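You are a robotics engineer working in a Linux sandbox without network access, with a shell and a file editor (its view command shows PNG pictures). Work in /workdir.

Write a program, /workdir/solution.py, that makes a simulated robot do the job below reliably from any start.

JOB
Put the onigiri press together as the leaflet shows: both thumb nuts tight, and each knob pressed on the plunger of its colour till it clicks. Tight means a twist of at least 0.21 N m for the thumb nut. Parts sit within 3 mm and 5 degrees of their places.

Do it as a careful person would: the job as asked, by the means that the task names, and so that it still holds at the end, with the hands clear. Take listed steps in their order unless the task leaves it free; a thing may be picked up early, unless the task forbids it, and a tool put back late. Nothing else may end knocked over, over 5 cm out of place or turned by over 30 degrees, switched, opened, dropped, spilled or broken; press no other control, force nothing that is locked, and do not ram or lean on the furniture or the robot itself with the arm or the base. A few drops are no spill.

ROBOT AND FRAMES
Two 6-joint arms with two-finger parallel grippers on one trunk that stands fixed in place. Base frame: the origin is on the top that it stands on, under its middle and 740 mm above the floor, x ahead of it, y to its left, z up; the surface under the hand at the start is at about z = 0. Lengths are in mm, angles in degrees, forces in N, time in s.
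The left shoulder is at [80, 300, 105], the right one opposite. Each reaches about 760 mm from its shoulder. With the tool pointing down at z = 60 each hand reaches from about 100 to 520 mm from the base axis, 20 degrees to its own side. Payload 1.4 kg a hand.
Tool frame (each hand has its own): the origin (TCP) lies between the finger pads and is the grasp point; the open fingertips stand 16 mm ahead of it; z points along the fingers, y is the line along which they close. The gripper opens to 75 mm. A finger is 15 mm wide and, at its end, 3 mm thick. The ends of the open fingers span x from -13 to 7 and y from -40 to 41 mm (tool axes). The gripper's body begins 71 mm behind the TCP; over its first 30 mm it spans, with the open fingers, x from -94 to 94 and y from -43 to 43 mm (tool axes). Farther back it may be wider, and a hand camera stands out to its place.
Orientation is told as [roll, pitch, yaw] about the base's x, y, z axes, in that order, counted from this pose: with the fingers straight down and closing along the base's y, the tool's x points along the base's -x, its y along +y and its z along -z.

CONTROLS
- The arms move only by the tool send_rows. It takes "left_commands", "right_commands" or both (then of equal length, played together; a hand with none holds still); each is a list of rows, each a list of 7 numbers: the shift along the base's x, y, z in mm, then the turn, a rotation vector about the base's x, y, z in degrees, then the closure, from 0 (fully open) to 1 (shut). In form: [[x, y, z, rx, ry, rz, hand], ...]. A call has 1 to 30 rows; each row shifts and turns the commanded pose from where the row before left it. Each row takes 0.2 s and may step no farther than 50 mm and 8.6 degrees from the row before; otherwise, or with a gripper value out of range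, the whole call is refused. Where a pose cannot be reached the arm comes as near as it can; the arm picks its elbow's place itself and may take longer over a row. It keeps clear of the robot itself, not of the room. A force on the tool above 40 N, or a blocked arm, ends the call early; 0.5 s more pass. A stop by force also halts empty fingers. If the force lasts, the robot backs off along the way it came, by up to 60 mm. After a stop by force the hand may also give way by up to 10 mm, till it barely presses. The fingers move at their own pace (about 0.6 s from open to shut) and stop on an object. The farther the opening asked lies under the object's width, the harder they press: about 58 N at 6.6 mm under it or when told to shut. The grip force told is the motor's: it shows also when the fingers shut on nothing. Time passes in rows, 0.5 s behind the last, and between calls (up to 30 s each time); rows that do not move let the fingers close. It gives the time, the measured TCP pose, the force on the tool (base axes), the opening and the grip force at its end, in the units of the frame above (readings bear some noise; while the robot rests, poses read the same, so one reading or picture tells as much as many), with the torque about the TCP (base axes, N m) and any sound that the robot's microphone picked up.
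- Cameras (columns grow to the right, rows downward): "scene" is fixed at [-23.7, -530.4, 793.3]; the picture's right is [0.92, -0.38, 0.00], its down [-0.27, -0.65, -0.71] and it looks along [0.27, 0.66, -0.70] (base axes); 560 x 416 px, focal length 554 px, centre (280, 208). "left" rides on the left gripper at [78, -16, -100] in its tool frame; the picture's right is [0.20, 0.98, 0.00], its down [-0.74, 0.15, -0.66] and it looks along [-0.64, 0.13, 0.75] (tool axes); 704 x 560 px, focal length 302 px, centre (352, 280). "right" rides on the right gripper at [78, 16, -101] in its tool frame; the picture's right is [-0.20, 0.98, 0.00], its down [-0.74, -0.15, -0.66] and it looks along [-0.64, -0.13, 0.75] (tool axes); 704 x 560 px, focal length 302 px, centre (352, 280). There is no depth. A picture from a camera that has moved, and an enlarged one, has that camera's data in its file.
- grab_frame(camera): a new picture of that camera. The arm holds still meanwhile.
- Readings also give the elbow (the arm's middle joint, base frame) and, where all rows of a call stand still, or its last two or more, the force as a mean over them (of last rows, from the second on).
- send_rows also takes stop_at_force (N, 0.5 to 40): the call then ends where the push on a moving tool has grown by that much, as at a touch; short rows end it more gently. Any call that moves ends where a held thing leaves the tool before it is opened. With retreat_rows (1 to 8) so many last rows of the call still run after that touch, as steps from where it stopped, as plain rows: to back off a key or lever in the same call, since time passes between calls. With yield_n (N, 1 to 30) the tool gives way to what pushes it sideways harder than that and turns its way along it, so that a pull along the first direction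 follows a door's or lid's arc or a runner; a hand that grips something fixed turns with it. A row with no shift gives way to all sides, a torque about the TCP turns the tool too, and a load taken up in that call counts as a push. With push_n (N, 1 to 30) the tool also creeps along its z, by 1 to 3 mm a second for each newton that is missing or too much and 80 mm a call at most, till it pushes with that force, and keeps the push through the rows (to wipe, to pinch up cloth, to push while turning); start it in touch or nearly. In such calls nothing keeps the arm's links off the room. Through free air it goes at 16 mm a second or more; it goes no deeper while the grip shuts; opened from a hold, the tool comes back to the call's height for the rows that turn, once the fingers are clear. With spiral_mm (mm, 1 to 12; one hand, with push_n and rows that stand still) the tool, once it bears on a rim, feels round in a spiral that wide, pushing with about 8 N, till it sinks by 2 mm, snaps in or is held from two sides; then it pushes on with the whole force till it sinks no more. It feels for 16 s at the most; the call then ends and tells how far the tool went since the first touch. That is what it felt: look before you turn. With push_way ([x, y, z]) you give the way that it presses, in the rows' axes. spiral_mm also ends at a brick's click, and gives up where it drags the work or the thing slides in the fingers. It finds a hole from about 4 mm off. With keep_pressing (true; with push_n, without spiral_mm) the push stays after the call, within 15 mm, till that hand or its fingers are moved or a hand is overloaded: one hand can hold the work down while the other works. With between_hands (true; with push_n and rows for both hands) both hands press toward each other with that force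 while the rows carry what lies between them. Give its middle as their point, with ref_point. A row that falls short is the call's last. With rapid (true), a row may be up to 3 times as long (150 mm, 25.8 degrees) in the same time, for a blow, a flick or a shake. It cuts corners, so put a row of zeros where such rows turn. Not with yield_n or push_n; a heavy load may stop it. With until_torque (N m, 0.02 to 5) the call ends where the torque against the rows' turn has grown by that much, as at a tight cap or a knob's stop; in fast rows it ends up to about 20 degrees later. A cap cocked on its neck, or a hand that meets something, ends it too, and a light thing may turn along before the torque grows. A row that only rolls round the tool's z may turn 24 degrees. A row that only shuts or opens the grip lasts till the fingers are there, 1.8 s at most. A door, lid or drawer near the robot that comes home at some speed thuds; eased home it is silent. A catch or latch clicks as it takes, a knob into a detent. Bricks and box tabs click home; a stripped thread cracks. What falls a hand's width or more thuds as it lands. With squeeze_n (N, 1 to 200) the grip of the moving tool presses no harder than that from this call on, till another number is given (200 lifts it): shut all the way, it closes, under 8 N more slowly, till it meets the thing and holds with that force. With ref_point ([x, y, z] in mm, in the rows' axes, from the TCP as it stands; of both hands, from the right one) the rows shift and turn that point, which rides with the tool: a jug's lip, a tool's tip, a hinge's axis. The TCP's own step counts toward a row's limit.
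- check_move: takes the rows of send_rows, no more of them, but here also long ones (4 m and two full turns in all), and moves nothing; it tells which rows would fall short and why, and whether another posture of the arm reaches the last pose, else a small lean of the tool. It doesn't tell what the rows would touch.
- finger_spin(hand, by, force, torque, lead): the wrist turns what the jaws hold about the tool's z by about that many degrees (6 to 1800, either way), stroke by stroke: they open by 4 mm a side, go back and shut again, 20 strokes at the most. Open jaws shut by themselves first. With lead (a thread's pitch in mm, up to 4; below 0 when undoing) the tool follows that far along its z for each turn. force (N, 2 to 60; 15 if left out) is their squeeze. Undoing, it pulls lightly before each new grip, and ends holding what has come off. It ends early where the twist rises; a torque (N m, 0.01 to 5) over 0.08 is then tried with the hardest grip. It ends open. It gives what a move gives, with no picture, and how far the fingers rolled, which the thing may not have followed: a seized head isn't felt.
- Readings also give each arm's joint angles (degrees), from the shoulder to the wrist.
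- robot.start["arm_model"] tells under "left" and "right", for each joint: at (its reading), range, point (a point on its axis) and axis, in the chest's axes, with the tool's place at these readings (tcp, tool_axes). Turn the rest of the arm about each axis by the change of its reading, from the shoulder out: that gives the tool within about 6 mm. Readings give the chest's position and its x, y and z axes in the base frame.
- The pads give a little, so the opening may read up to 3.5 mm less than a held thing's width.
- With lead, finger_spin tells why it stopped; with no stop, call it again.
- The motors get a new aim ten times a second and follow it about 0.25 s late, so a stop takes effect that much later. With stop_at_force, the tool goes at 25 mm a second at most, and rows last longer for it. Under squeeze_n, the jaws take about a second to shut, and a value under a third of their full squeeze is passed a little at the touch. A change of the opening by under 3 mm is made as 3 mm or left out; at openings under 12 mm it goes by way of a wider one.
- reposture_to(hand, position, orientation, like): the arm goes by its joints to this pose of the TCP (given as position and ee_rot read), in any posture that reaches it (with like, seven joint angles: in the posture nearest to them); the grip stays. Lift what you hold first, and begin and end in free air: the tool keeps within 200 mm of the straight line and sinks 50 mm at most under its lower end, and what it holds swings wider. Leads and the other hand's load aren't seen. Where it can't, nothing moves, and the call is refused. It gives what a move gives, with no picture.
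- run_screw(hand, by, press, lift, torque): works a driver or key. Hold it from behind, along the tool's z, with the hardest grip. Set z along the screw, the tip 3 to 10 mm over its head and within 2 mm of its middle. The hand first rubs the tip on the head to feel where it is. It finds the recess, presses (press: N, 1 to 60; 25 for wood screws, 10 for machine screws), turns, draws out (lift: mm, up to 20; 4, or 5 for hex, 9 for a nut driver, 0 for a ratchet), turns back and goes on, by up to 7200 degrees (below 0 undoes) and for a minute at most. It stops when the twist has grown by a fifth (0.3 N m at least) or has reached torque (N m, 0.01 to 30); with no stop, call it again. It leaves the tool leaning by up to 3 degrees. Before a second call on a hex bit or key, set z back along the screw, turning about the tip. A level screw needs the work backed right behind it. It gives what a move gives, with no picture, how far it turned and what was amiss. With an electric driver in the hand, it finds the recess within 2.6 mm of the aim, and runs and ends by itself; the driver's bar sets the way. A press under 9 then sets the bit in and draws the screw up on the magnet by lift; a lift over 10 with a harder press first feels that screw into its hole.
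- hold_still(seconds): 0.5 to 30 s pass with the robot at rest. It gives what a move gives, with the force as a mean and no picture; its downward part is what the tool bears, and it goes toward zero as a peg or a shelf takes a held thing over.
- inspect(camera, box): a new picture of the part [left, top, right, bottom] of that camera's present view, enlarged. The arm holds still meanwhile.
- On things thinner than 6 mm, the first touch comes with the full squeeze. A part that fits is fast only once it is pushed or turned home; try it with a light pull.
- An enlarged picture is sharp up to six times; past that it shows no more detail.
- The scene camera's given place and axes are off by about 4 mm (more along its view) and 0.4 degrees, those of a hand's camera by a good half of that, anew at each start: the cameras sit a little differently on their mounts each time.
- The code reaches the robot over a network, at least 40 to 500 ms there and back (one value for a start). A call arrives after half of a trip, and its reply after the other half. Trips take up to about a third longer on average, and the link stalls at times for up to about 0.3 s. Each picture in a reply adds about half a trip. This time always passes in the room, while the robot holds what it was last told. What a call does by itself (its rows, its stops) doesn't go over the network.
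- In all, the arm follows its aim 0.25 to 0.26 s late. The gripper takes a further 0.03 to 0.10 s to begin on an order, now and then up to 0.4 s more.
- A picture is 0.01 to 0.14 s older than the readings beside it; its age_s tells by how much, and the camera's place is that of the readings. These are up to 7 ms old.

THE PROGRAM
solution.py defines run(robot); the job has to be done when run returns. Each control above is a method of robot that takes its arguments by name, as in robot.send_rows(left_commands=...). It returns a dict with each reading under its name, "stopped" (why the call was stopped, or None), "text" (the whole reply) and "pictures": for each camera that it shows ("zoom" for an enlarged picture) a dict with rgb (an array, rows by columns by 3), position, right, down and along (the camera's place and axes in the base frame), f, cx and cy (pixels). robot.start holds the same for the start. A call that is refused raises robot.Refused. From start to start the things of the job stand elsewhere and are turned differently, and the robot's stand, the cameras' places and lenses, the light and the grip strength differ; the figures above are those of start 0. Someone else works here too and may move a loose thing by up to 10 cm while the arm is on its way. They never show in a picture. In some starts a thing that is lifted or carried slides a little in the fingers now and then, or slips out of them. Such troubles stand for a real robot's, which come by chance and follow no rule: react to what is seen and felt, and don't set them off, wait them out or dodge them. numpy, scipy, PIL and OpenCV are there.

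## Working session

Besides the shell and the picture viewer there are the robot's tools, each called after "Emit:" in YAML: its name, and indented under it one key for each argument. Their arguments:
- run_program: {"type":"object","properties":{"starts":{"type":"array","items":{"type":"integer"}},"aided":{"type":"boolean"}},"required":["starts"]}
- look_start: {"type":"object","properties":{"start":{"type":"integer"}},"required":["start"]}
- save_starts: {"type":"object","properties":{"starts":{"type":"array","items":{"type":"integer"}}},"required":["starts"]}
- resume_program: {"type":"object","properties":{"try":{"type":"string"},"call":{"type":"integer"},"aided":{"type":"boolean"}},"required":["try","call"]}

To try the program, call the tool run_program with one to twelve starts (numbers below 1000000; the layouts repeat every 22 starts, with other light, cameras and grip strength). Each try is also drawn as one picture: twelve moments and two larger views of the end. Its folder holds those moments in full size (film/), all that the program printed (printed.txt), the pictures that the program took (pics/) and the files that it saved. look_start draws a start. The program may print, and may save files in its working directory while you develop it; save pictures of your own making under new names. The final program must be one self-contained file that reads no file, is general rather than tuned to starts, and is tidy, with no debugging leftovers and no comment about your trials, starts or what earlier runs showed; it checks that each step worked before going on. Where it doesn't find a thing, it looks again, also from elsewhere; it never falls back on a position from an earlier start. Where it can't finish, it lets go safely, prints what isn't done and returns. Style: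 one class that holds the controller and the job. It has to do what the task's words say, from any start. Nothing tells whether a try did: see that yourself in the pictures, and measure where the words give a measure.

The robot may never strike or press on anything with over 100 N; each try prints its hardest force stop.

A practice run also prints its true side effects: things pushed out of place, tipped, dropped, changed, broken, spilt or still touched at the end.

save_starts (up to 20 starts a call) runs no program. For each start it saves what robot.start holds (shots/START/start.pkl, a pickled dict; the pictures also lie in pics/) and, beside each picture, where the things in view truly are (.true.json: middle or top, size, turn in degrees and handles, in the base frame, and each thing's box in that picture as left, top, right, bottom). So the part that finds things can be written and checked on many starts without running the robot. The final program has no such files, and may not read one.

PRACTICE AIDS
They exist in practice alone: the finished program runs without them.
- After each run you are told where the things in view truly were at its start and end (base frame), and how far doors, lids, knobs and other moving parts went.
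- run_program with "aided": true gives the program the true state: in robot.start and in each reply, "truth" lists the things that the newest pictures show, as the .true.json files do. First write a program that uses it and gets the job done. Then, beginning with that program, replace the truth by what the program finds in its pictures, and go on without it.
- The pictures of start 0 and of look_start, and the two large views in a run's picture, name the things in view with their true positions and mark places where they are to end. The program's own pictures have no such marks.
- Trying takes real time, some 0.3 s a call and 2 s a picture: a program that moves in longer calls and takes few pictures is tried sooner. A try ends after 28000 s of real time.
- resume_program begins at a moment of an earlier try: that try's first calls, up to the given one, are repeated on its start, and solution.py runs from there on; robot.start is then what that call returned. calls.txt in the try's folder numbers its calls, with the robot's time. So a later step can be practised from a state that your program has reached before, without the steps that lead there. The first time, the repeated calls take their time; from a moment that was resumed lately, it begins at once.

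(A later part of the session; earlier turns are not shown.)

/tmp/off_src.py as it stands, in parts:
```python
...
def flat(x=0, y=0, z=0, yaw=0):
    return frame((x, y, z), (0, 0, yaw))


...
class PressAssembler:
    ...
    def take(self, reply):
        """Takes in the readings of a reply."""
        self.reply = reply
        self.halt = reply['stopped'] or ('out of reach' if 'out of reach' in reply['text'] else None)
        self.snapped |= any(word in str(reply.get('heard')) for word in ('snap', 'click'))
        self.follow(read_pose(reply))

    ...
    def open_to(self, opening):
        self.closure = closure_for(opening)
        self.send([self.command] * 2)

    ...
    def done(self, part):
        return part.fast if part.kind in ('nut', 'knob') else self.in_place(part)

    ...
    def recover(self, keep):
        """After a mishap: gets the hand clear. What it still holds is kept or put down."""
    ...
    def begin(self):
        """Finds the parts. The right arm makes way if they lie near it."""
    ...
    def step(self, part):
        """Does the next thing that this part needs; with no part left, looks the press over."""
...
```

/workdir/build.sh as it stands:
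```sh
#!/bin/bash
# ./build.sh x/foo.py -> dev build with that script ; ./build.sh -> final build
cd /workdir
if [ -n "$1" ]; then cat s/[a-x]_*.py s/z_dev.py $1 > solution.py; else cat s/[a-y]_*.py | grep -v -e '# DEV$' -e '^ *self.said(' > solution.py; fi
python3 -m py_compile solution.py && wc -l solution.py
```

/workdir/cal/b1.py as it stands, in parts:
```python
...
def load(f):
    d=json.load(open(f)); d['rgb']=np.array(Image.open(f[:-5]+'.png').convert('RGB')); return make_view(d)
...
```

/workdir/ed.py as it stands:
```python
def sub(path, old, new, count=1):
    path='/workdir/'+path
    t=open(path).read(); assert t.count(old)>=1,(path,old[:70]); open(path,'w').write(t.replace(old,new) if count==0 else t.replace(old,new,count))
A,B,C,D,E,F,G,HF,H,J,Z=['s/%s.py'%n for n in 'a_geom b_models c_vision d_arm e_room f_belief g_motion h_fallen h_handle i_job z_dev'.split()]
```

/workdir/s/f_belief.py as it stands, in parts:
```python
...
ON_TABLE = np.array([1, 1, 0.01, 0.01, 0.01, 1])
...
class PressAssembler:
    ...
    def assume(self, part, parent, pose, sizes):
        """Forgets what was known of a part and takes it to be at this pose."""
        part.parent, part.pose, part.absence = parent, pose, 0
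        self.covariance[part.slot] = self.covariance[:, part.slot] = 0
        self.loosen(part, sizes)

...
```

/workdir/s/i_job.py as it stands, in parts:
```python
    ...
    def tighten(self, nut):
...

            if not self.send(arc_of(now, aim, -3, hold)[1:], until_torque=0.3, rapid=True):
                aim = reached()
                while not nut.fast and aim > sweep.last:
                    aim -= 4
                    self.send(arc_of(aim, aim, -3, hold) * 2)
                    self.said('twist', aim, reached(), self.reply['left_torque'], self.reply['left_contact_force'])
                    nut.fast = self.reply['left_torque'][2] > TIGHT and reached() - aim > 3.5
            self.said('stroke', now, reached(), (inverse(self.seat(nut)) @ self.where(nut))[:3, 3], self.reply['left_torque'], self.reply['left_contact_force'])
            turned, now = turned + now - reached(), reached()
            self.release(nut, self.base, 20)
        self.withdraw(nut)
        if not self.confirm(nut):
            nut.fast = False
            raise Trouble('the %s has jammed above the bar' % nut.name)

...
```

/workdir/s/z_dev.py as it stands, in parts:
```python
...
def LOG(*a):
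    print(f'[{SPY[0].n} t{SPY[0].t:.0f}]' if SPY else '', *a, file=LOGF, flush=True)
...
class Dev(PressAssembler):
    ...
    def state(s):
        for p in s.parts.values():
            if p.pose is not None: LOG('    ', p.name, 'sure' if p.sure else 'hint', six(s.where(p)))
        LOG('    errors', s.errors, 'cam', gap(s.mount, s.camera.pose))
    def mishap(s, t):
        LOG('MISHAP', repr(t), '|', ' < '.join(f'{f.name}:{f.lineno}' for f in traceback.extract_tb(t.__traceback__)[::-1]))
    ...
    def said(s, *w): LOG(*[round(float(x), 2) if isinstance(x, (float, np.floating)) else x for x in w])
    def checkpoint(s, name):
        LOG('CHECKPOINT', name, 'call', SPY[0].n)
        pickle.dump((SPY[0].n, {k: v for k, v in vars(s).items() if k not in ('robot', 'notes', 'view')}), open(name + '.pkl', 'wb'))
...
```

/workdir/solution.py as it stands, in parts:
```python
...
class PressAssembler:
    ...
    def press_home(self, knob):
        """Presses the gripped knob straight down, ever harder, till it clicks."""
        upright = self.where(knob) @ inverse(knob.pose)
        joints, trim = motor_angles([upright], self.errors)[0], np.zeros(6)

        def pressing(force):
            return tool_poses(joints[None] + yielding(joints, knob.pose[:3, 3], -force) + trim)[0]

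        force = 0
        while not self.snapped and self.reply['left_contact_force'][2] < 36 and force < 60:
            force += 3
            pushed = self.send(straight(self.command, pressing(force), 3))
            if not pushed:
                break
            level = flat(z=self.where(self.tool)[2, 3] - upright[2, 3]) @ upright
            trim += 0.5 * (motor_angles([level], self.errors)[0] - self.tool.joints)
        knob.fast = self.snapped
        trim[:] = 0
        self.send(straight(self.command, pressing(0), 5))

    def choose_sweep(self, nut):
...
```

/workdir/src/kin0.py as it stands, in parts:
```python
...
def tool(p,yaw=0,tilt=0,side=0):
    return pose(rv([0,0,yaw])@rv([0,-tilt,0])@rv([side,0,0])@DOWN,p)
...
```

```bash
cd /workdir; cat > x/flip531.py <<'E'
class Late(Dev):
    def survey(s, wanted):
        return super().survey([p for p in wanted if p is not s.plate or s.work_area is not None])
def run(robot):
    st = pickle.load(open('/workdir/shots/531/start.pkl', 'rb')); now = robot.start
    class R:
        start, Refused = st, robot.Refused
        def __getattr__(s, n): return getattr(robot, n)
    a = Late(R()); SPY[0].n = 133
    try:
        a.take(now); a.command = a.tool.reading; a.open_to(75)
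        a.begin(); a.checkpoint('survey'); p = a.plate
        if not p.sure: a.assume(p, None, flat(220, 170, 0, 45), 5 * ON_TABLE); p.fallen = True
        for i in range(6):
            if not a.done(p):
                try: a.step(p)
                except Trouble as t: a.mishap(t); a.recover(True)
                a.checkpoint('step%d' % i)
        print('END', a.done(p))
    except Exception:
        LOG(traceback.format_exc()); a.checkpoint('error'); print('CRASH')
    a.state()
E
./build.sh x/flip531.py
```

```text
2450 solution.py
```

Emit:
resume_program:
  try: "068_start531"
  call: 133

```text
start 531: the program ran to its end; ended at 472 s after 123 calls; force stops 0; side effects: none; picture: runs/070_start531/film.png
truly, at the start (base frame, mm): onigiri press base middle [326.0, 270.0, 57.0], turned -91.0 degrees; mould plate middle [420.0, 260.0, 9.0], turned -89.0 degrees; heart ring middle [345.0, 483.0, 18.0], turned 91.0 degrees; heart plunger middle [185.0, 194.0, 45.0], turned -44.0 degrees; triangle ring middle [232.0, 308.0, 18.0], turned -101.0 degrees; triangle plunger middle [246.0, 1.0, 45.0], turned -25.0 degrees; round ring middle [151.0, 97.0, 18.0], turned -132.0 degrees; round plunger middle [455.0, 94.0, 45.0], turned -86.0 degrees; guide bar middle [527.0, 230.0, 6.0], turned -95.0 degrees; pink knob middle [212.0, 381.0, 15.0], turned 165.0 degrees; yellow knob middle [420.0, 447.0, 15.0], turned 8.0 degrees; green knob middle [145.0, 297.0, 15.0], turned 121.0 degrees; thumb nut middle [133.0, 420.0, 9.0], turned 21.0 degrees; thumb nut middle [470.0, 396.0, 9.0], turned -95.0 degrees; folded blue t-shirt middle [205.0, 659.0, 30.0], turned -89.0 degrees; folded blue t-shirt middle [211.0, 665.0, 10.0], turned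 -91.0 degrees
truly, at the end (base frame, mm): onigiri press base middle [326.0, 270.0, 57.0], turned -91.0 degrees; mould plate middle [326.0, 269.0, 29.0], turned -91.0 degrees; heart ring middle [345.0, 483.0, 18.0], turned 91.0 degrees; heart plunger middle [155.0, 206.0, 45.0], turned 8.0 degrees; triangle ring middle [230.0, 310.0, 18.0], turned -100.0 degrees; triangle plunger middle [246.0, 1.0, 45.0], turned -25.0 degrees; round ring middle [151.0, 97.0, 18.0], turned -132.0 degrees; round plunger middle [455.0, 94.0, 45.0], turned -86.0 degrees; guide bar middle [527.0, 230.0, 6.0], turned -95.0 degrees; pink knob middle [212.0, 381.0, 15.0], turned 165.0 degrees; yellow knob middle [420.0, 447.0, 15.0], turned 8.0 degrees; green knob middle [145.0, 297.0, 15.0], turned 121.0 degrees; thumb nut middle [133.0, 420.0, 9.0], turned 21.0 degrees; thumb nut middle [470.0, 396.0, 9.0], turned -95.0 degrees; pink band middle [240.0, -290.0, 50.0], turned -90.0 degrees; bento box middle [370.0, -325.0, 23.0], turned -90.0 degrees
END True
```

```bash
cd /workdir; grep -E "MISHAP|flip|put_down|plan|examined|   <" runs/070_start531/log.txt | cut -c1-200
```

```text
[162 t311] examined mould plate [230.94 226.85  27.55 -77.38 151.34  -7.21] 169.0 0.79
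[169 t327] plan mould plate 165 62.0 16.98
[188 t350] flip [315.  85.   0.   0.   0. 180.] 87.47 155.0
[217 t406] examined mould plate [ 326.2    85.94    0.28    0.22   -0.24 -179.94] 0.21 0.83
[222 t417] plan mould plate 15 68.0 4.36
```

View /workdir/runs/070_start531/film.png

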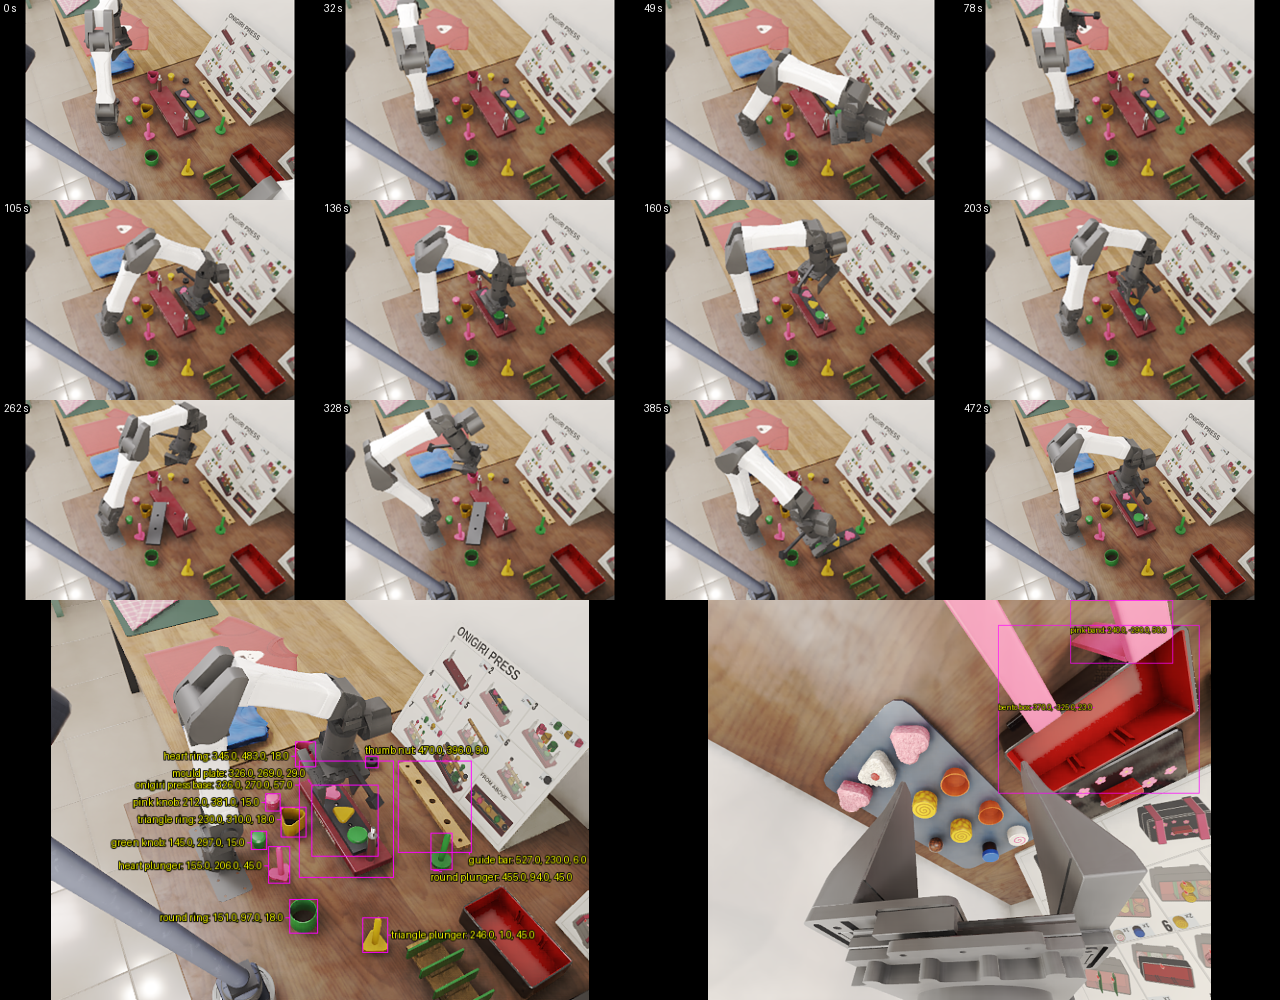

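```bash
cd /workdir; python3 - <<'E'
from ed import *
sub(J,'''        knob.fast = self.snapped
        trim[:] = 0
''','''        knob.fast = self.snapped
        print('The %s has %s.' % (knob.name, 'clicked' if knob.fast else 'not clicked yet'))
        trim[:] = 0
''')
sub(J,'''            self.said('stroke',''','''            if nut.fast:
                print('The %s bears a twist of %.2f N m.' % (nut.name, self.reply['left_torque'][2]))
            self.said('stroke',''')
E
grep -n "TIGHT" s/*.py | cut -c1-160; ./build.sh; python3 lint.py; diff final_v1.py solution.py
```

```text
s/b_models.py:9:TIGHT = 0.5  # N m as the motors read it, the joints' friction included
s/i_job.py:212:                    nut.fast = self.reply['left_torque'][2] > TIGHT and reached() - aim > 3.5
2352 solution.py
uncalled run
uncalled __init__
long Counter({100: 63, 105: 57, 110: 36, 115: 4})
779a780
> PLATE_EDGE = (-98, 0, 0)  # on this edge it stands meanwhile
900c901
<     edge, pads = frame((-98, 0, 0)), frame(place(hold, GRIPS['plate'][1]))
---
>     edge, pads = frame(PLATE_EDGE), frame(place(hold, GRIPS['plate'][1]))
940c941
<         self.leaflet, self.reached, self.visited = 500, 0, []
---
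>         self.leaflet, self.reached, self.visited, self.blocked = 500, 0, [], []
1120a1122
>         may_be_hidden = any(part.fallen and not part.sure for part in self.parts.values())
1131c1133
<                 part.absence += fit.share * (fit.quality < 0.3 and fit.pose[2, 3] < 400)
---
>                 part.absence += fit.share * (fit.quality < 0.3 and fit.pose[2, 3] < 400 and not may_be_hidden)
1504a1507,1518
>     def find_perched(self, part, views):
>         """Tells if the views show the part cocked or caught above its place, and then takes it to be there."""
>         seat, tilt = self.where(part), min(200 / length(part.corners[:, :2]).max(), 8)
>         guesses = [seat @ flat(z=height) for height in np.arange(0, ENTRIES[part.kind] + 4, 6)]
>         guesses += [seat @ frame((*polar(shift, way), 3), (*polar(tilt, way + 90), 0))
>                     for way, shift in product(range(0, 360, 45), (5, 12))]
>         pose, quality = max((fit_views(views, part, guess) for guess in guesses), key=lambda fit: fit[1])
>         if quality < 0.5:
>             return False
>         self.assume(part, self.base, inverse(self.where(self.base)) @ pose, np.full(6, 2))
>         return True
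> 
1722a1737,1740
>     def overhang(self, points):
>         """How far the points reach beyond the area where the parts lay. Out there stand other things."""
>         return -min(cv2.pointPolygonTest(self.work_area, tuple(point[:2]), True) for point in points)
> 
1727c1745
<                           if cv2.pointPolygonTest(self.work_area, (x, y), True) > -5], float)
---
>                           if self.overhang([(x, y)]) < 5], float)
1763,1766c1781,1783
<             inside = min(cv2.pointPolygonTest(self.work_area, tuple(point[:2]), True)
<                          for point in place(puts[i] @ part.pose, outline[::5, :3]))
<             costs[i] += max(25 - room, 0) / 5 + max(20 - elbow_room(puts[[i]])[0], 0) + max(-inside, 0)
<             costs[i] += 0 if room > 3 and inside > -20 else np.inf
---
>             beyond = self.overhang(place(puts[i] @ part.pose, outline[::5, :3]))
>             costs[i] += max(25 - room, 0) / 5 + max(20 - elbow_room(puts[[i]])[0], 0) + max(beyond, 0)
>             costs[i] += 0 if room > 3 and beyond < 20 else np.inf
1781a1799,1802
>         risks = 25 / np.minimum(rooms, 30)
>         for i, rest in enumerate(rests):
>             risks[i] += max(self.overhang(place(rest, np.c_[rectangle(98, 28), np.zeros(4)])), 0) / 6
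>             risks[i] += 10 * sum(length(place(rest, PLATE_EDGE) - spot) < 70 for spot in self.blocked)
1786c1807
<             options += zip(costs + 25 / np.minimum(rooms, 30) + steepest / 40, rests, poses)
---
>             options += zip(costs + risks + steepest / 40, rests, poses)
1973c1994,1998
<         self.travel(motor_angles([flip.above], self.errors)[0])
---
>         try:
>             self.travel(motor_angles([flip.above], self.errors)[0])
>         except Trouble:
>             self.blocked.append(place(flip.rest, PLATE_EDGE))
>             raise
2031c2056
<         return part.parent is self.base and self.near_place(part) and part.absence < 0.8
---
>         return part.parent is self.base and self.near_place(part) and (part.absence < 0.8 or self.trapped(part))
2035,2038c2060,2061
<         seen = part.name in self.look(part, *self.under(part))
<         for _ in range(3):
<             if seen and self.in_place(part):
<                 break
---
>         seen, views = part.name in self.look(part, *self.under(part)), []
>         while len(views) < 3 and not (seen and self.in_place(part)):
2040a2064,2066
>             middle = place(self.where(part, self.camera), part.middle)
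>             self.view.pose, self.view.cover = self.where(self.camera), self.cover(part, middle)
>             views.append(self.view)
2042,2043c2068,2072
<             self.check_press()
<             self.lose(part)
---
>             if not self.find_perched(part, views):
>                 self.check_press()
>                 self.lose(part)
>             for other in self.known():
>                 other.absence = 0
2076c2105,2106
<             self.line_up(part, target, entry + 3)
---
>             if self.next_step() is part:
>                 self.line_up(part, target, entry + 3)
2119a2150
>         print('The %s has %s.' % (knob.name, 'clicked' if knob.fast else 'not clicked yet'))
2186a2218,2219
>             if nut.fast:
>                 print('The %s bears a twist of %.2f N m.' % (nut.name, self.reply['left_torque'][2]))
2215a2249,2251
>     def trapped(self, part):
>         return any(other.fast for other in self.covering(part))
> 
2218,2219c2254
<         return next((part for part in self.steps()
<                      if not self.done(part) and not any(other.fast for other in self.covering(part))), None)
---
>         return next((part for part in self.steps() if not self.done(part) and not self.trapped(part)), None)
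```

```bash
cd /workdir/cal; time (for k in 1 3 6 8 11 15 20 21; do echo $k; done | xargs -P 2 -n 1 python3 mock.py | sort -n | cut -c1-200)
```

```text
1 18s chk 59 heri:0/10 trri:40/4 yekn:-15/4 picks 14
3 16s chk 33 grkn:-15/5 picks 13
6 15s chk 24 picks 13
8 15s chk 31 trri:-10/4 picks 13
11 13s chk 23 picks 13
15 17s chk 28 picks 13
20 17s chk 26 heri:5/4 picks 13
21 14s chk 22 ropl:0/6 picks 13
real	1m6.511s
user	2m0.838s
sys	0m1.772s
```

```bash
cd /workdir; cp solution.py final_v2.py; rm -rf s_bak8; cp -r s s_bak8; md5sum solution.py
```

```text
2a9d94bcd325c9b9ee9183a0924e763f  solution.py
```

Emit:
run_program:
  starts: [424,425,426,427,428,429,430,431,432,433,434,435]

```text
start 424: the program ran to its end; ended at 888 s after 590 calls; force stops 0; side effects: none; picture: runs/071_start424/film.png
truly, at the start (base frame, mm): onigiri press base middle [357.0, 344.0, 57.0], turned -97.0 degrees; mould plate middle [469.0, 393.0, 9.0], turned -93.0 degrees; heart ring middle [150.0, 489.0, 18.0], turned -68.0 degrees; heart plunger middle [298.0, 132.0, 45.0], turned -120.0 degrees; triangle ring middle [216.0, 292.0, 18.0], turned -127.0 degrees; triangle plunger middle [499.0, 134.0, 45.0], turned -119.0 degrees; round ring middle [148.0, 140.0, 18.0], turned -59.0 degrees; round plunger middle [240.0, 410.0, 45.0], turned 170.0 degrees; guide bar middle [540.0, 370.0, 6.0], turned -91.0 degrees; pink knob middle [69.0, 564.0, 15.0], turned 20.0 degrees; yellow knob middle [244.0, 568.0, 15.0], turned -159.0 degrees; green knob middle [179.0, 410.0, 15.0], turned -150.0 degrees; thumb nut middle [425.0, 611.0, 9.0], turned -179.0 degrees; thumb nut middle [320.0, 563.0, 9.0], turned -126.0 degrees; bento box middle [370.0, -225.0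, 23.0], turned -90.0 degrees; folded blue t-shirt middle [205.0, 759.0, 30.0], turned -89.0 degrees
truly, at the end (base frame, mm): onigiri press base middle [356.0, 344.0, 57.0], turned -97.0 degrees; mould plate middle [357.0, 344.0, 29.0], turned -97.0 degrees; heart ring middle [365.0, 407.0, 49.0], turned -97.0 degrees; heart plunger middle [365.0, 407.0, 82.0], turned -96.0 degrees; triangle ring middle [356.0, 348.0, 49.0], turned 23.0 degrees; triangle plunger middle [362.0, 344.0, 82.0], turned -97.0 degrees; round ring middle [348.0, 282.0, 49.0], turned 73.0 degrees; round plunger middle [348.0, 281.0, 82.0], turned 133.0 degrees; guide bar middle [357.0, 344.0, 97.0], turned -97.0 degrees; pink knob middle [365.0, 407.0, 128.0], turned -42.0 degrees; yellow knob middle [358.0, 345.0, 128.0], turned 150.0 degrees; green knob middle [348.0, 281.0, 128.0], turned 123.0 degrees; thumb nut middle [370.0, 459.0, 111.0], turned 154.0 degrees; thumb nut middle [343.0, 229.0, 111.0], turned 151.0 degrees; bento box middle [370.0, -225.0, 23.0], turned -90.0 degrees; bento lid middle [500.0, -225.0, 20.0], turned -92.0 degrees
The first thumb nut bears a twist of 0.52 N m.
The second thumb nut bears a twist of 0.58 N m.
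The pink knob has clicked.
The yellow knob has clicked.
The green knob has clicked.
The press is put together.

start 425: the program ran to its end; ended at 777 s after 664 calls; force stops 0; side effects: none; picture: runs/071_start425/film.png
truly, at the start (base frame, mm): onigiri press base middle [367.0, 207.0, 57.0], turned -91.0 degrees; mould plate middle [467.0, 215.0, 9.0], turned -87.0 degrees; heart ring middle [247.0, 211.0, 18.0], turned -47.0 degrees; heart plunger middle [325.0, -35.0, 45.0], turned 144.0 degrees; triangle ring middle [243.0, 314.0, 18.0], turned 28.0 degrees; triangle plunger middle [113.0, 41.0, 45.0], turned -55.0 degrees; round ring middle [232.0, 43.0, 18.0], turned -149.0 degrees; round plunger middle [416.0, -22.0, 45.0], turned 173.0 degrees; guide bar middle [534.0, 220.0, 6.0], turned -89.0 degrees; pink knob middle [289.0, 389.0, 15.0], turned -176.0 degrees; yellow knob middle [76.0, 111.0, 15.0], turned 20.0 degrees; green knob middle [157.0, 217.0, 15.0], turned 160.0 degrees; thumb nut middle [387.0, 407.0, 9.0], turned -104.0 degrees; thumb nut middle [165.0, 279.0, 9.0], turned 60.0 degrees; bento box middle [370.0, -375.0, 23.0], turned -90.0 degrees; green divider middle [320.0, -225.0, 25.0], turned -90.0 degrees
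truly, at the end (base frame, mm): onigiri press base middle [367.0, 207.0, 57.0], turned -91.0 degrees; mould plate middle [367.0, 208.0, 29.0], turned -91.0 degrees; heart ring middle [368.0, 271.0, 49.0], turned -91.0 degrees; heart plunger middle [369.0, 270.0, 82.0], turned -91.0 degrees; triangle ring middle [371.0, 207.0, 49.0], turned -91.0 degrees; triangle plunger middle [365.0, 202.0, 82.0], turned 149.0 degrees; round ring middle [365.0, 145.0, 49.0], turned -10.0 degrees; round plunger middle [366.0, 145.0, 82.0], turned -180.0 degrees; guide bar middle [367.0, 206.0, 97.0], turned -91.0 degrees; pink knob middle [369.0, 270.0, 128.0], turned 154.0 degrees; yellow knob middle [367.0, 206.0, 128.0], turned 37.0 degrees; green knob middle [366.0, 145.0, 128.0], turned 7.0 degrees; thumb nut middle [369.0, 323.0, 111.0], turned -110.0 degrees; thumb nut middle [365.0, 91.0, 111.0], turned 70.0 degrees; pink band middle [240.0, -340.0, 50.0], turned -90.0 degrees; bento box middle [370.0, -375.0, 23.0], turned -90.0 degrees
The first thumb nut bears a twist of 0.52 N m.
The second thumb nut bears a twist of 0.52 N m.
The pink knob has clicked.
The yellow knob has clicked.
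The green knob has clicked.
The press is put together.

start 426: the program ran to its end; ended at 993 s after 879 calls; force stops 0; side effects: none; picture: runs/071_start426/film.png
truly, at the start (base frame, mm): onigiri press base middle [357.0, 134.0, 57.0], turned -91.0 degrees; mould plate middle [457.0, 142.0, 9.0], turned -89.0 degrees; heart ring middle [251.0, 294.0, 18.0], turned -176.0 degrees; heart plunger middle [446.0, -40.0, 45.0], turned 6.0 degrees; triangle ring middle [160.0, 286.0, 18.0], turned 168.0 degrees; triangle plunger middle [280.0, -75.0, 45.0], turned 101.0 degrees; round ring middle [159.0, -95.0, 18.0], turned -132.0 degrees; round plunger middle [130.0, 89.0, 45.0], turned -65.0 degrees; guide bar middle [527.0, 91.0, 6.0], turned -87.0 degrees; pink knob middle [229.0, 97.0, 15.0], turned 28.0 degrees; yellow knob middle [250.0, 21.0, 15.0], turned -48.0 degrees; green knob middle [391.0, 360.0, 15.0], turned -5.0 degrees; thumb nut middle [112.0, 192.0, 9.0], turned 39.0 degrees; thumb nut middle [337.0, 324.0, 9.0], turned 133.0 degrees; green divider middle [320.0, -285.0, 25.0], turned -90.0 degrees; upper bento tier middle [455.0, -265.0, 26.0], turned -87.0 degrees
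truly, at the end (base frame, mm): onigiri press base middle [357.0, 134.0, 57.0], turned -91.0 degrees; mould plate middle [358.0, 134.0, 29.0], turned -91.0 degrees; heart ring middle [359.0, 197.0, 49.0], turned -90.0 degrees; heart plunger middle [358.0, 196.0, 82.0], turned -90.0 degrees; triangle ring middle [356.0, 137.0, 49.0], turned 29.0 degrees; triangle plunger middle [357.0, 129.0, 82.0], turned 149.0 degrees; round ring middle [358.0, 71.0, 49.0], turned -120.0 degrees; round plunger middle [358.0, 70.0, 82.0], turned -20.0 degrees; guide bar middle [357.0, 133.0, 97.0], turned -91.0 degrees; pink knob middle [358.0, 196.0, 128.0], turned 61.0 degrees; yellow knob middle [359.0, 133.0, 128.0], turned -18.0 degrees; green knob middle [358.0, 70.0, 128.0], turned -48.0 degrees; thumb nut middle [356.0, 18.0, 111.0], turned -109.0 degrees; thumb nut middle [358.0, 250.0, 111.0], turned 27.0 degrees; pink band middle [240.0, -440.0, 50.0], turned -90.0 degrees; green divider middle [320.0, -325.0, 25.0], turned -90.0 degrees
The first thumb nut bears a twist of 0.51 N m.
The second thumb nut bears a twist of 0.52 N m.
The pink knob has clicked.
The yellow knob has clicked.
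The green knob has clicked.
The press is put together.

start 427: the program ran to its end; ended at 906 s after 613 calls; force stops 0; side effects: none; picture: runs/071_start427/film.png
truly, at the start (base frame, mm): onigiri press base middle [350.0, 170.0, 57.0], turned -90.0 degrees; mould plate middle [474.0, 230.0, 9.0], turned 90.0 degrees; heart ring middle [232.0, 127.0, 18.0], turned -118.0 degrees; heart plunger middle [255.0, -14.0, 45.0], turned 172.0 degrees; triangle ring middle [370.0, -75.0, 18.0], turned -19.0 degrees; triangle plunger middle [194.0, 50.0, 45.0], turned 98.0 degrees; round ring middle [182.0, 249.0, 18.0], turned -72.0 degrees; round plunger middle [454.0, -69.0, 45.0], turned -78.0 degrees; guide bar middle [540.0, 170.0, 6.0], turned -91.0 degrees; pink knob middle [401.0, 346.0, 15.0], turned 42.0 degrees; yellow knob middle [190.0, 352.0, 15.0], turned -21.0 degrees; green knob middle [341.0, 384.0, 15.0], turned -35.0 degrees; thumb nut middle [263.0, 244.0, 9.0], turned -122.0 degrees; thumb nut middle [526.0, 392.0, 9.0], turned 99.0 degrees; green divider middle [320.0, -275.0, 25.0], turned -90.0 degrees; green divider middle [320.0, -235.0, 25.0], turned -90.0 degrees
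truly, at the end (base frame, mm): onigiri press base middle [350.0, 170.0, 57.0], turned -90.0 degrees; mould plate middle [350.0, 170.0, 29.0], turned -91.0 degrees; heart ring middle [351.0, 233.0, 49.0], turned -92.0 degrees; heart plunger middle [351.0, 233.0, 82.0], turned -95.0 degrees; triangle ring middle [348.0, 174.0, 49.0], turned 29.0 degrees; triangle plunger middle [349.0, 167.0, 82.0], turned 150.0 degrees; round ring middle [350.0, 107.0, 49.0], turned -10.0 degrees; round plunger middle [350.0, 106.0, 82.0], turned -65.0 degrees; guide bar middle [350.0, 170.0, 97.0], turned -90.0 degrees; pink knob middle [351.0, 233.0, 128.0], turned -61.0 degrees; yellow knob middle [351.0, 170.0, 128.0], turned -115.0 degrees; green knob middle [350.0, 106.0, 128.0], turned -79.0 degrees; thumb nut middle [349.0, 54.0, 111.0], turned -67.0 degrees; thumb nut middle [350.0, 286.0, 111.0], turned 23.0 degrees; pink band middle [240.0, -390.0, 50.0], turned -90.0 degrees; bento box middle [370.0, -425.0, 23.0], turned -90.0 degrees
The first thumb nut bears a twist of 0.82 N m.
The second thumb nut bears a twist of 0.58 N m.
The pink knob has clicked.
The yellow knob has clicked.
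The green knob has clicked.
The press is put together.

start 428: the program ran to its end; ended at 878 s after 631 calls; force stops 0; side effects: none; picture: runs/071_start428/film.png
truly, at the start (base frame, mm): onigiri press base middle [350.0, 170.0, 57.0], turned -90.0 degrees; mould plate middle [472.0, 182.0, 9.0], turned -87.0 degrees; heart ring middle [117.0, 97.0, 18.0], turned -21.0 degrees; heart plunger middle [305.0, -56.0, 45.0], turned 21.0 degrees; triangle ring middle [201.0, 65.0, 18.0], turned -121.0 degrees; triangle plunger middle [140.0, 232.0, 45.0], turned -89.0 degrees; round ring middle [495.0, -57.0, 18.0], turned -170.0 degrees; round plunger middle [180.0, -124.0, 45.0], turned -56.0 degrees; guide bar middle [540.0, 170.0, 6.0], turned -91.0 degrees; pink knob middle [320.0, 394.0, 15.0], turned 74.0 degrees; yellow knob middle [271.0, 149.0, 15.0], turned -168.0 degrees; green knob middle [463.0, 328.0, 15.0], turned -14.0 degrees; thumb nut middle [241.0, 224.0, 9.0], turned -148.0 degrees; thumb nut middle [236.0, 345.0, 9.0], turned 118.0 degrees; green divider middle [320.0, -275.0, 25.0], turned -90.0 degrees; green divider middle [320.0, -235.0, 25.0], turned -90.0 degrees
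truly, at the end (base frame, mm): onigiri press base middle [350.0, 170.0, 57.0], turned -90.0 degrees; mould plate middle [350.0, 170.0, 29.0], turned -91.0 degrees; heart ring middle [351.0, 232.0, 49.0], turned -91.0 degrees; heart plunger middle [349.0, 232.0, 82.0], turned -90.0 degrees; triangle ring middle [354.0, 169.0, 49.0], turned -91.0 degrees; triangle plunger middle [349.0, 166.0, 82.0], turned 150.0 degrees; round ring middle [349.0, 106.0, 49.0], turned 178.0 degrees; round plunger middle [350.0, 106.0, 82.0], turned -6.0 degrees; guide bar middle [351.0, 169.0, 97.0], turned -90.0 degrees; pink knob middle [350.0, 232.0, 128.0], turned 43.0 degrees; yellow knob middle [351.0, 169.0, 128.0], turned 175.0 degrees; green knob middle [350.0, 106.0, 128.0], turned -27.0 degrees; thumb nut middle [350.0, 54.0, 111.0], turned 157.0 degrees; thumb nut middle [350.0, 286.0, 111.0], turned 16.0 degrees; pink band middle [240.0, -390.0, 50.0], turned -90.0 degrees; bento box middle [370.0, -425.0, 23.0], turned -90.0 degrees
The first thumb nut bears a twist of 0.56 N m.
The second thumb nut bears a twist of 0.58 N m.
The pink knob has clicked.
The yellow knob has clicked.
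The green knob has clicked.
The press is put together.

start 429: the program ran to its end; ended at 919 s after 665 calls; force stops 0; side effects: none; picture: runs/071_start429/film.png
truly, at the start (base frame, mm): onigiri press base middle [360.0, 513.0, 57.0], turned -89.0 degrees; mould plate middle [467.0, 475.0, 9.0], turned -88.0 degrees; heart ring middle [233.0, 554.0, 18.0], turned -172.0 degrees; heart plunger middle [280.0, 212.0, 45.0], turned -177.0 degrees; triangle ring middle [158.0, 382.0, 18.0], turned -144.0 degrees; triangle plunger middle [197.0, 291.0, 45.0], turned -38.0 degrees; round ring middle [372.0, 227.0, 18.0], turned -85.0 degrees; round plunger middle [449.0, 293.0, 45.0], turned -163.0 degrees; guide bar middle [540.0, 470.0, 6.0], turned -91.0 degrees; pink knob middle [198.0, 637.0, 15.0], turned 158.0 degrees; yellow knob middle [248.0, 446.0, 15.0], turned -29.0 degrees; green knob middle [505.0, 641.0, 15.0], turned 178.0 degrees; thumb nut middle [60.0, 514.0, 9.0], turned -156.0 degrees; thumb nut middle [361.0, 696.0, 9.0], turned 90.0 degrees; bento box middle [370.0, -125.0, 23.0], turned -90.0 degrees; bento lid middle [500.0, -125.0, 20.0], turned -92.0 degrees
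truly, at the end (base frame, mm): onigiri press base middle [360.0, 513.0, 57.0], turned -89.0 degrees; mould plate middle [360.0, 513.0, 29.0], turned -89.0 degrees; heart ring middle [359.0, 576.0, 49.0], turned -89.0 degrees; heart plunger middle [360.0, 576.0, 82.0], turned -89.0 degrees; triangle ring middle [358.0, 510.0, 49.0], turned 152.0 degrees; triangle plunger middle [364.0, 514.0, 82.0], turned -88.0 degrees; round ring middle [362.0, 450.0, 49.0], turned 10.0 degrees; round plunger middle [363.0, 451.0, 82.0], turned -135.0 degrees; guide bar middle [360.0, 514.0, 97.0], turned -89.0 degrees; pink knob middle [360.0, 576.0, 128.0], turned 134.0 degrees; yellow knob middle [360.0, 514.0, 128.0], turned -8.0 degrees; green knob middle [363.0, 451.0, 128.0], turned 152.0 degrees; thumb nut middle [363.0, 397.0, 111.0], turned 113.0 degrees; thumb nut middle [357.0, 629.0, 111.0], turned -152.0 degrees; bento box middle [370.0, -125.0, 23.0], turned -90.0 degrees; bento lid middle [500.0, -125.0, 20.0], turned -92.0 degrees
The first thumb nut bears a twist of 0.53 N m.
The second thumb nut bears a twist of 0.52 N m.
The pink knob has clicked.
The yellow knob has clicked.
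The green knob has clicked.
The press is put together.

start 430: the program ran to its end; ended at 833 s after 650 calls; force stops 0; side effects: none; picture: runs/071_start430/film.png
truly, at the start (base frame, mm): onigiri press base middle [356.0, 397.0, 57.0], turned 85.0 degrees; mould plate middle [468.0, 338.0, 9.0], turned -88.0 degrees; heart plunger middle [359.0, 140.0, 45.0], turned -152.0 degrees; triangle ring middle [191.0, 369.0, 18.0], turned -107.0 degrees; triangle plunger middle [160.0, 92.0, 45.0], turned -121.0 degrees; round ring middle [108.0, 181.0, 18.0], turned 23.0 degrees; round plunger middle [205.0, 257.0, 45.0], turned -118.0 degrees; guide bar middle [539.0, 381.0, 6.0], turned -91.0 degrees; pink knob middle [107.0, 528.0, 15.0], turned -21.0 degrees; green knob middle [443.0, 586.0, 15.0], turned -123.0 degrees; thumb nut middle [534.0, 579.0, 9.0], turned 3.0 degrees; thumb nut middle [472.0, 480.0, 9.0], turned 86.0 degrees; bento box middle [370.0, -225.0, 23.0], turned -90.0 degrees; bento lid middle [500.0, -225.0, 20.0], turned -92.0 degrees; green divider middle [320.0, -75.0, 25.0], turned -90.0 degrees; bento leaflet middle [659.0, -225.0, 133.0], turned -90.0 degrees
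truly, at the end (base frame, mm): onigiri press base middle [356.0, 397.0, 57.0], turned 85.0 degrees; mould plate middle [356.0, 397.0, 29.0], turned -94.0 degrees; heart ring middle [361.0, 460.0, 49.0], turned -95.0 degrees; heart plunger middle [361.0, 460.0, 82.0], turned -94.0 degrees; triangle ring middle [360.0, 397.0, 49.0], turned -95.0 degrees; triangle plunger middle [359.0, 396.0, 82.0], turned -95.0 degrees; round ring middle [351.0, 334.0, 49.0], turned 113.0 degrees; round plunger middle [351.0, 335.0, 82.0], turned -134.0 degrees; guide bar middle [355.0, 397.0, 97.0], turned -95.0 degrees; pink knob middle [361.0, 460.0, 128.0], turned -73.0 degrees; yellow knob middle [355.0, 396.0, 128.0], turned -172.0 degrees; green knob middle [351.0, 335.0, 128.0], turned -113.0 degrees; thumb nut middle [347.0, 282.0, 111.0], turned -28.0 degrees; thumb nut middle [366.0, 513.0, 111.0], turned 21.0 degrees; bento box middle [370.0, -225.0, 23.0], turned -90.0 degrees; bento lid middle [500.0, -225.0, 20.0], turned -92.0 degrees
The first thumb nut bears a twist of 0.55 N m.
The second thumb nut bears a twist of 0.55 N m.
The pink knob has clicked.
The yellow knob has clicked.
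The green knob has clicked.
The press is put together.

start 431: the program ran to its end; ended at 937 s after 627 calls; force stops 0; side effects: none; picture: runs/071_start431/film.png
truly, at the start (base frame, mm): onigiri press base middle [358.0, 347.0, 57.0], turned -87.0 degrees; mould plate middle [468.0, 369.0, 9.0], turned -85.0 degrees; heart ring middle [158.0, 155.0, 18.0], turned 66.0 degrees; heart plunger middle [482.0, 170.0, 45.0], turned -121.0 degrees; triangle ring middle [249.0, 419.0, 18.0], turned -123.0 degrees; triangle plunger middle [153.0, 343.0, 45.0], turned 114.0 degrees; round ring middle [118.0, 428.0, 18.0], turned 26.0 degrees; round plunger middle [267.0, 293.0, 45.0], turned -167.0 degrees; guide bar middle [540.0, 370.0, 6.0], turned -91.0 degrees; pink knob middle [153.0, 244.0, 15.0], turned -94.0 degrees; yellow knob middle [216.0, 522.0, 15.0], turned 95.0 degrees; green knob middle [325.0, 574.0, 15.0], turned 155.0 degrees; thumb nut middle [150.0, 580.0, 9.0], turned -143.0 degrees; thumb nut middle [452.0, 575.0, 9.0], turned 44.0 degrees; bento box middle [370.0, -225.0, 23.0], turned -90.0 degrees; folded blue t-shirt middle [205.0, 759.0, 30.0], turned -89.0 degrees
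truly, at the end (base frame, mm): onigiri press base middle [358.0, 347.0, 57.0], turned -87.0 degrees; mould plate middle [357.0, 347.0, 29.0], turned -87.0 degrees; heart ring middle [354.0, 411.0, 49.0], turned -86.0 degrees; heart plunger middle [355.0, 412.0, 82.0], turned -86.0 degrees; triangle ring middle [355.0, 343.0, 49.0], turned 153.0 degrees; triangle plunger middle [355.0, 343.0, 82.0], turned 152.0 degrees; round ring middle [361.0, 284.0, 49.0], turned 59.0 degrees; round plunger middle [361.0, 284.0, 82.0], turned -179.0 degrees; guide bar middle [358.0, 348.0, 97.0], turned -87.0 degrees; pink knob middle [355.0, 412.0, 128.0], turned 31.0 degrees; yellow knob middle [357.0, 347.0, 128.0], turned 51.0 degrees; green knob middle [361.0, 284.0, 128.0], turned 109.0 degrees; thumb nut middle [352.0, 463.0, 111.0], turned 163.0 degrees; thumb nut middle [364.0, 232.0, 111.0], turned -20.0 degrees; bento box middle [370.0, -225.0, 23.0], turned -90.0 degrees; bento lid middle [500.0, -225.0, 20.0], turned -92.0 degrees
Trying again, as the arm was stopped: stopped in row 6 (left hand): the held thing left the tool; the commanded pose is now the measured one.
The first thumb nut bears a twist of 0.51 N m.
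The second thumb nut bears a twist of 0.59 N m.
The pink knob has clicked.
The yellow knob has clicked.
The green knob has clicked.
The press is put together.

start 432: the program ran to its end; ended at 765 s after 626 calls; force stops 0; side effects: none; picture: runs/071_start432/film.png
truly, at the start (base frame, mm): onigiri press base middle [336.0, 186.0, 57.0], turned -85.0 degrees; mould plate middle [450.0, 195.0, 9.0], turned 92.0 degrees; heart ring middle [230.0, 202.0, 18.0], turned -55.0 degrees; heart plunger middle [261.0, -68.0, 45.0], turned 14.0 degrees; triangle ring middle [200.0, 300.0, 18.0], turned -2.0 degrees; triangle plunger middle [104.0, 95.0, 45.0], turned -60.0 degrees; round ring middle [214.0, 69.0, 18.0], turned 46.0 degrees; round plunger middle [327.0, -91.0, 45.0], turned 92.0 degrees; guide bar middle [527.0, 54.0, 6.0], turned -87.0 degrees; pink knob middle [245.0, 398.0, 15.0], turned -24.0 degrees; yellow knob middle [117.0, 223.0, 15.0], turned 12.0 degrees; green knob middle [354.0, 404.0, 15.0], turned -78.0 degrees; thumb nut middle [525.0, 341.0, 9.0], turned -110.0 degrees; thumb nut middle [461.0, 400.0, 9.0], turned -83.0 degrees; green divider middle [320.0, -275.0, 25.0], turned -90.0 degrees; green divider middle [320.0, -235.0, 25.0], turned -90.0 degrees
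truly, at the end (base frame, mm): onigiri press base middle [336.0, 186.0, 57.0], turned -85.0 degrees; mould plate middle [336.0, 185.0, 29.0], turned -85.0 degrees; heart ring middle [331.0, 249.0, 49.0], turned -85.0 degrees; heart plunger middle [330.0, 249.0, 82.0], turned -85.0 degrees; triangle ring middle [333.0, 189.0, 49.0], turned 35.0 degrees; triangle plunger middle [340.0, 187.0, 82.0], turned -85.0 degrees; round ring middle [342.0, 122.0, 49.0], turned 35.0 degrees; round plunger middle [342.0, 123.0, 82.0], turned 104.0 degrees; guide bar middle [336.0, 186.0, 97.0], turned -85.0 degrees; pink knob middle [330.0, 249.0, 128.0], turned -78.0 degrees; yellow knob middle [336.0, 187.0, 128.0], turned -134.0 degrees; green knob middle [342.0, 123.0, 128.0], turned -132.0 degrees; thumb nut middle [326.0, 302.0, 111.0], turned -148.0 degrees; thumb nut middle [346.0, 70.0, 111.0], turned 167.0 degrees; pink band middle [240.0, -390.0, 50.0], turned -90.0 degrees; bento box middle [370.0, -425.0, 23.0], turned -90.0 degrees
The first thumb nut bears a twist of 0.51 N m.
The second thumb nut bears a twist of 0.55 N m.
The pink knob has clicked.
The yellow knob has clicked.
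The green knob has clicked.
The press is put together.

start 433: the program ran to its end; ended at 870 s after 595 calls; force stops 0; side effects: none; picture: runs/071_start433/film.png
truly, at the start (base frame, mm): onigiri press base middle [338.0, 345.0, 57.0], turned -88.0 degrees; mould plate middle [460.0, 371.0, 9.0], turned -98.0 degrees; heart ring middle [224.0, 569.0, 18.0], turned -33.0 degrees; heart plunger middle [102.0, 150.0, 45.0], turned 8.0 degrees; triangle ring middle [225.0, 331.0, 18.0], turned -99.0 degrees; triangle plunger middle [509.0, 187.0, 45.0], turned 177.0 degrees; round ring middle [372.0, 129.0, 18.0], turned -56.0 degrees; round plunger middle [181.0, 220.0, 45.0], turned 118.0 degrees; guide bar middle [540.0, 370.0, 6.0], turned -91.0 degrees; pink knob middle [136.0, 482.0, 15.0], turned 4.0 degrees; yellow knob middle [470.0, 507.0, 15.0], turned 94.0 degrees; green knob middle [317.0, 519.0, 15.0], turned 8.0 degrees; thumb nut middle [163.0, 423.0, 9.0], turned -162.0 degrees; thumb nut middle [466.0, 567.0, 9.0], turned -28.0 degrees; bento box middle [370.0, -225.0, 23.0], turned -90.0 degrees; folded blue t-shirt middle [205.0, 759.0, 30.0], turned -89.0 degrees
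truly, at the end (base frame, mm): onigiri press base middle [338.0, 345.0, 57.0], turned -88.0 degrees; mould plate middle [338.0, 346.0, 29.0], turned -88.0 degrees; heart ring middle [337.0, 409.0, 49.0], turned -88.0 degrees; heart plunger middle [336.0, 408.0, 82.0], turned -87.0 degrees; triangle ring middle [341.0, 346.0, 49.0], turned -88.0 degrees; triangle plunger middle [334.0, 343.0, 82.0], turned 152.0 degrees; round ring middle [340.0, 283.0, 49.0], turned 52.0 degrees; round plunger middle [340.0, 283.0, 82.0], turned 116.0 degrees; guide bar middle [337.0, 345.0, 97.0], turned -88.0 degrees; pink knob middle [337.0, 408.0, 128.0], turned -72.0 degrees; yellow knob middle [336.0, 346.0, 128.0], turned 89.0 degrees; green knob middle [340.0, 283.0, 128.0], turned 125.0 degrees; thumb nut middle [334.0, 461.0, 111.0], turned -158.0 degrees; thumb nut middle [341.0, 229.0, 111.0], turned -111.0 degrees; bento box middle [370.0, -225.0, 23.0], turned -90.0 degrees; bento lid middle [500.0, -225.0, 20.0], turned -92.0 degrees
The first thumb nut bears a twist of 0.63 N m.
The second thumb nut bears a twist of 0.55 N m.
The pink knob has clicked.
The yellow knob has clicked.
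The green knob has clicked.
The press is put together.

start 434: the program ran to its end; ended at 951 s after 653 calls; force stops 0; side effects: none; picture: runs/071_start434/film.png
truly, at the start (base frame, mm): onigiri press base middle [350.0, 170.0, 57.0], turned -90.0 degrees; mould plate middle [473.0, 30.0, 9.0], turned 88.0 degrees; heart plunger middle [225.0, 259.0, 45.0], turned -34.0 degrees; triangle ring middle [171.0, 172.0, 18.0], turned 160.0 degrees; triangle plunger middle [191.0, -160.0, 45.0], turned -149.0 degrees; round ring middle [179.0, -43.0, 18.0], turned 35.0 degrees; round plunger middle [222.0, 69.0, 45.0], turned -122.0 degrees; guide bar middle [540.0, 170.0, 6.0], turned -91.0 degrees; pink knob middle [456.0, 319.0, 15.0], turned 78.0 degrees; yellow knob middle [325.0, 366.0, 15.0], turned 55.0 degrees; green knob middle [252.0, 337.0, 15.0], turned -51.0 degrees; thumb nut middle [273.0, 130.0, 9.0], turned -93.0 degrees; thumb nut middle [140.0, 291.0, 9.0], turned -178.0 degrees; green divider middle [320.0, -275.0, 25.0], turned -90.0 degrees; green divider middle [320.0, -235.0, 25.0], turned -90.0 degrees; upper bento tier middle [455.0, -215.0, 26.0], turned -87.0 degrees
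truly, at the end (base frame, mm): onigiri press base middle [350.0, 170.0, 57.0], turned -90.0 degrees; mould plate middle [350.0, 170.0, 29.0], turned -90.0 degrees; heart ring middle [350.0, 233.0, 49.0], turned -90.0 degrees; heart plunger middle [350.0, 233.0, 82.0], turned -90.0 degrees; triangle ring middle [348.0, 166.0, 49.0], turned 150.0 degrees; triangle plunger middle [355.0, 170.0, 82.0], turned -90.0 degrees; round ring middle [349.0, 107.0, 49.0], turned -172.0 degrees; round plunger middle [349.0, 107.0, 82.0], turned -89.0 degrees; guide bar middle [350.0, 170.0, 97.0], turned -90.0 degrees; pink knob middle [350.0, 233.0, 128.0], turned 93.0 degrees; yellow knob middle [351.0, 170.0, 128.0], turned -35.0 degrees; green knob middle [349.0, 107.0, 128.0], turned -108.0 degrees; thumb nut middle [350.0, 286.0, 111.0], turned 157.0 degrees; thumb nut middle [349.0, 54.0, 111.0], turned -20.0 degrees; pink band middle [240.0, -390.0, 50.0], turned -90.0 degrees; bento box middle [370.0, -425.0, 23.0], turned -90.0 degrees
The first thumb nut bears a twist of 0.51 N m.
The second thumb nut bears a twist of 0.52 N m.
The pink knob has clicked.
The yellow knob has clicked.
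The green knob has clicked.
The press is put together.

start 435: the program ran to its end; ended at 974 s after 632 calls; force stops 0; side effects: none; picture: runs/071_start435/film.png
truly, at the start (base frame, mm): onigiri press base middle [356.0, 252.0, 57.0], turned -92.0 degrees; mould plate middle [475.0, 213.0, 9.0], turned -92.0 degrees; heart plunger middle [323.0, 43.0, 45.0], turned 148.0 degrees; triangle ring middle [151.0, -31.0, 18.0], turned 62.0 degrees; triangle plunger middle [234.0, 291.0, 45.0], turned -167.0 degrees; round ring middle [209.0, 103.0, 18.0], turned 155.0 degrees; round plunger middle [489.0, 9.0, 45.0], turned 3.0 degrees; guide bar middle [540.0, 220.0, 6.0], turned -91.0 degrees; pink knob middle [260.0, 372.0, 15.0], turned -93.0 degrees; yellow knob middle [167.0, 306.0, 15.0], turned 55.0 degrees; green knob middle [536.0, 443.0, 15.0], turned 172.0 degrees; thumb nut middle [461.0, 367.0, 9.0], turned -148.0 degrees; thumb nut middle [274.0, 454.0, 9.0], turned 17.0 degrees; bento box middle [370.0, -375.0, 23.0], turned -90.0 degrees; green divider middle [320.0, -225.0, 25.0], turned -90.0 degrees; green divider middle [320.0, -185.0, 25.0], turned -90.0 degrees
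truly, at the end (base frame, mm): onigiri press base middle [356.0, 252.0, 57.0], turned -92.0 degrees; mould plate middle [356.0, 252.0, 29.0], turned -93.0 degrees; heart ring middle [358.0, 315.0, 49.0], turned -93.0 degrees; heart plunger middle [357.0, 314.0, 82.0], turned -94.0 degrees; triangle ring middle [353.0, 256.0, 49.0], turned 28.0 degrees; triangle plunger middle [353.0, 249.0, 82.0], turned 147.0 degrees; round ring middle [353.0, 189.0, 49.0], turned -83.0 degrees; round plunger middle [353.0, 188.0, 82.0], turned 20.0 degrees; guide bar middle [356.0, 252.0, 97.0], turned -92.0 degrees; pink knob middle [358.0, 314.0, 128.0], turned -168.0 degrees; yellow knob middle [355.0, 253.0, 128.0], turned -112.0 degrees; green knob middle [353.0, 188.0, 128.0], turned 134.0 degrees; thumb nut middle [360.0, 368.0, 111.0], turned 155.0 degrees; thumb nut middle [351.0, 136.0, 111.0], turned -69.0 degrees; pink band middle [240.0, -340.0, 50.0], turned -90.0 degrees; bento box middle [370.0, -375.0, 23.0], turned -90.0 degrees
The first thumb nut bears a twist of 0.54 N m.
The second thumb nut bears a twist of 0.54 N m.
The pink knob has clicked.
The yellow knob has clicked.
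The green knob has clicked.
The press is put together.
```

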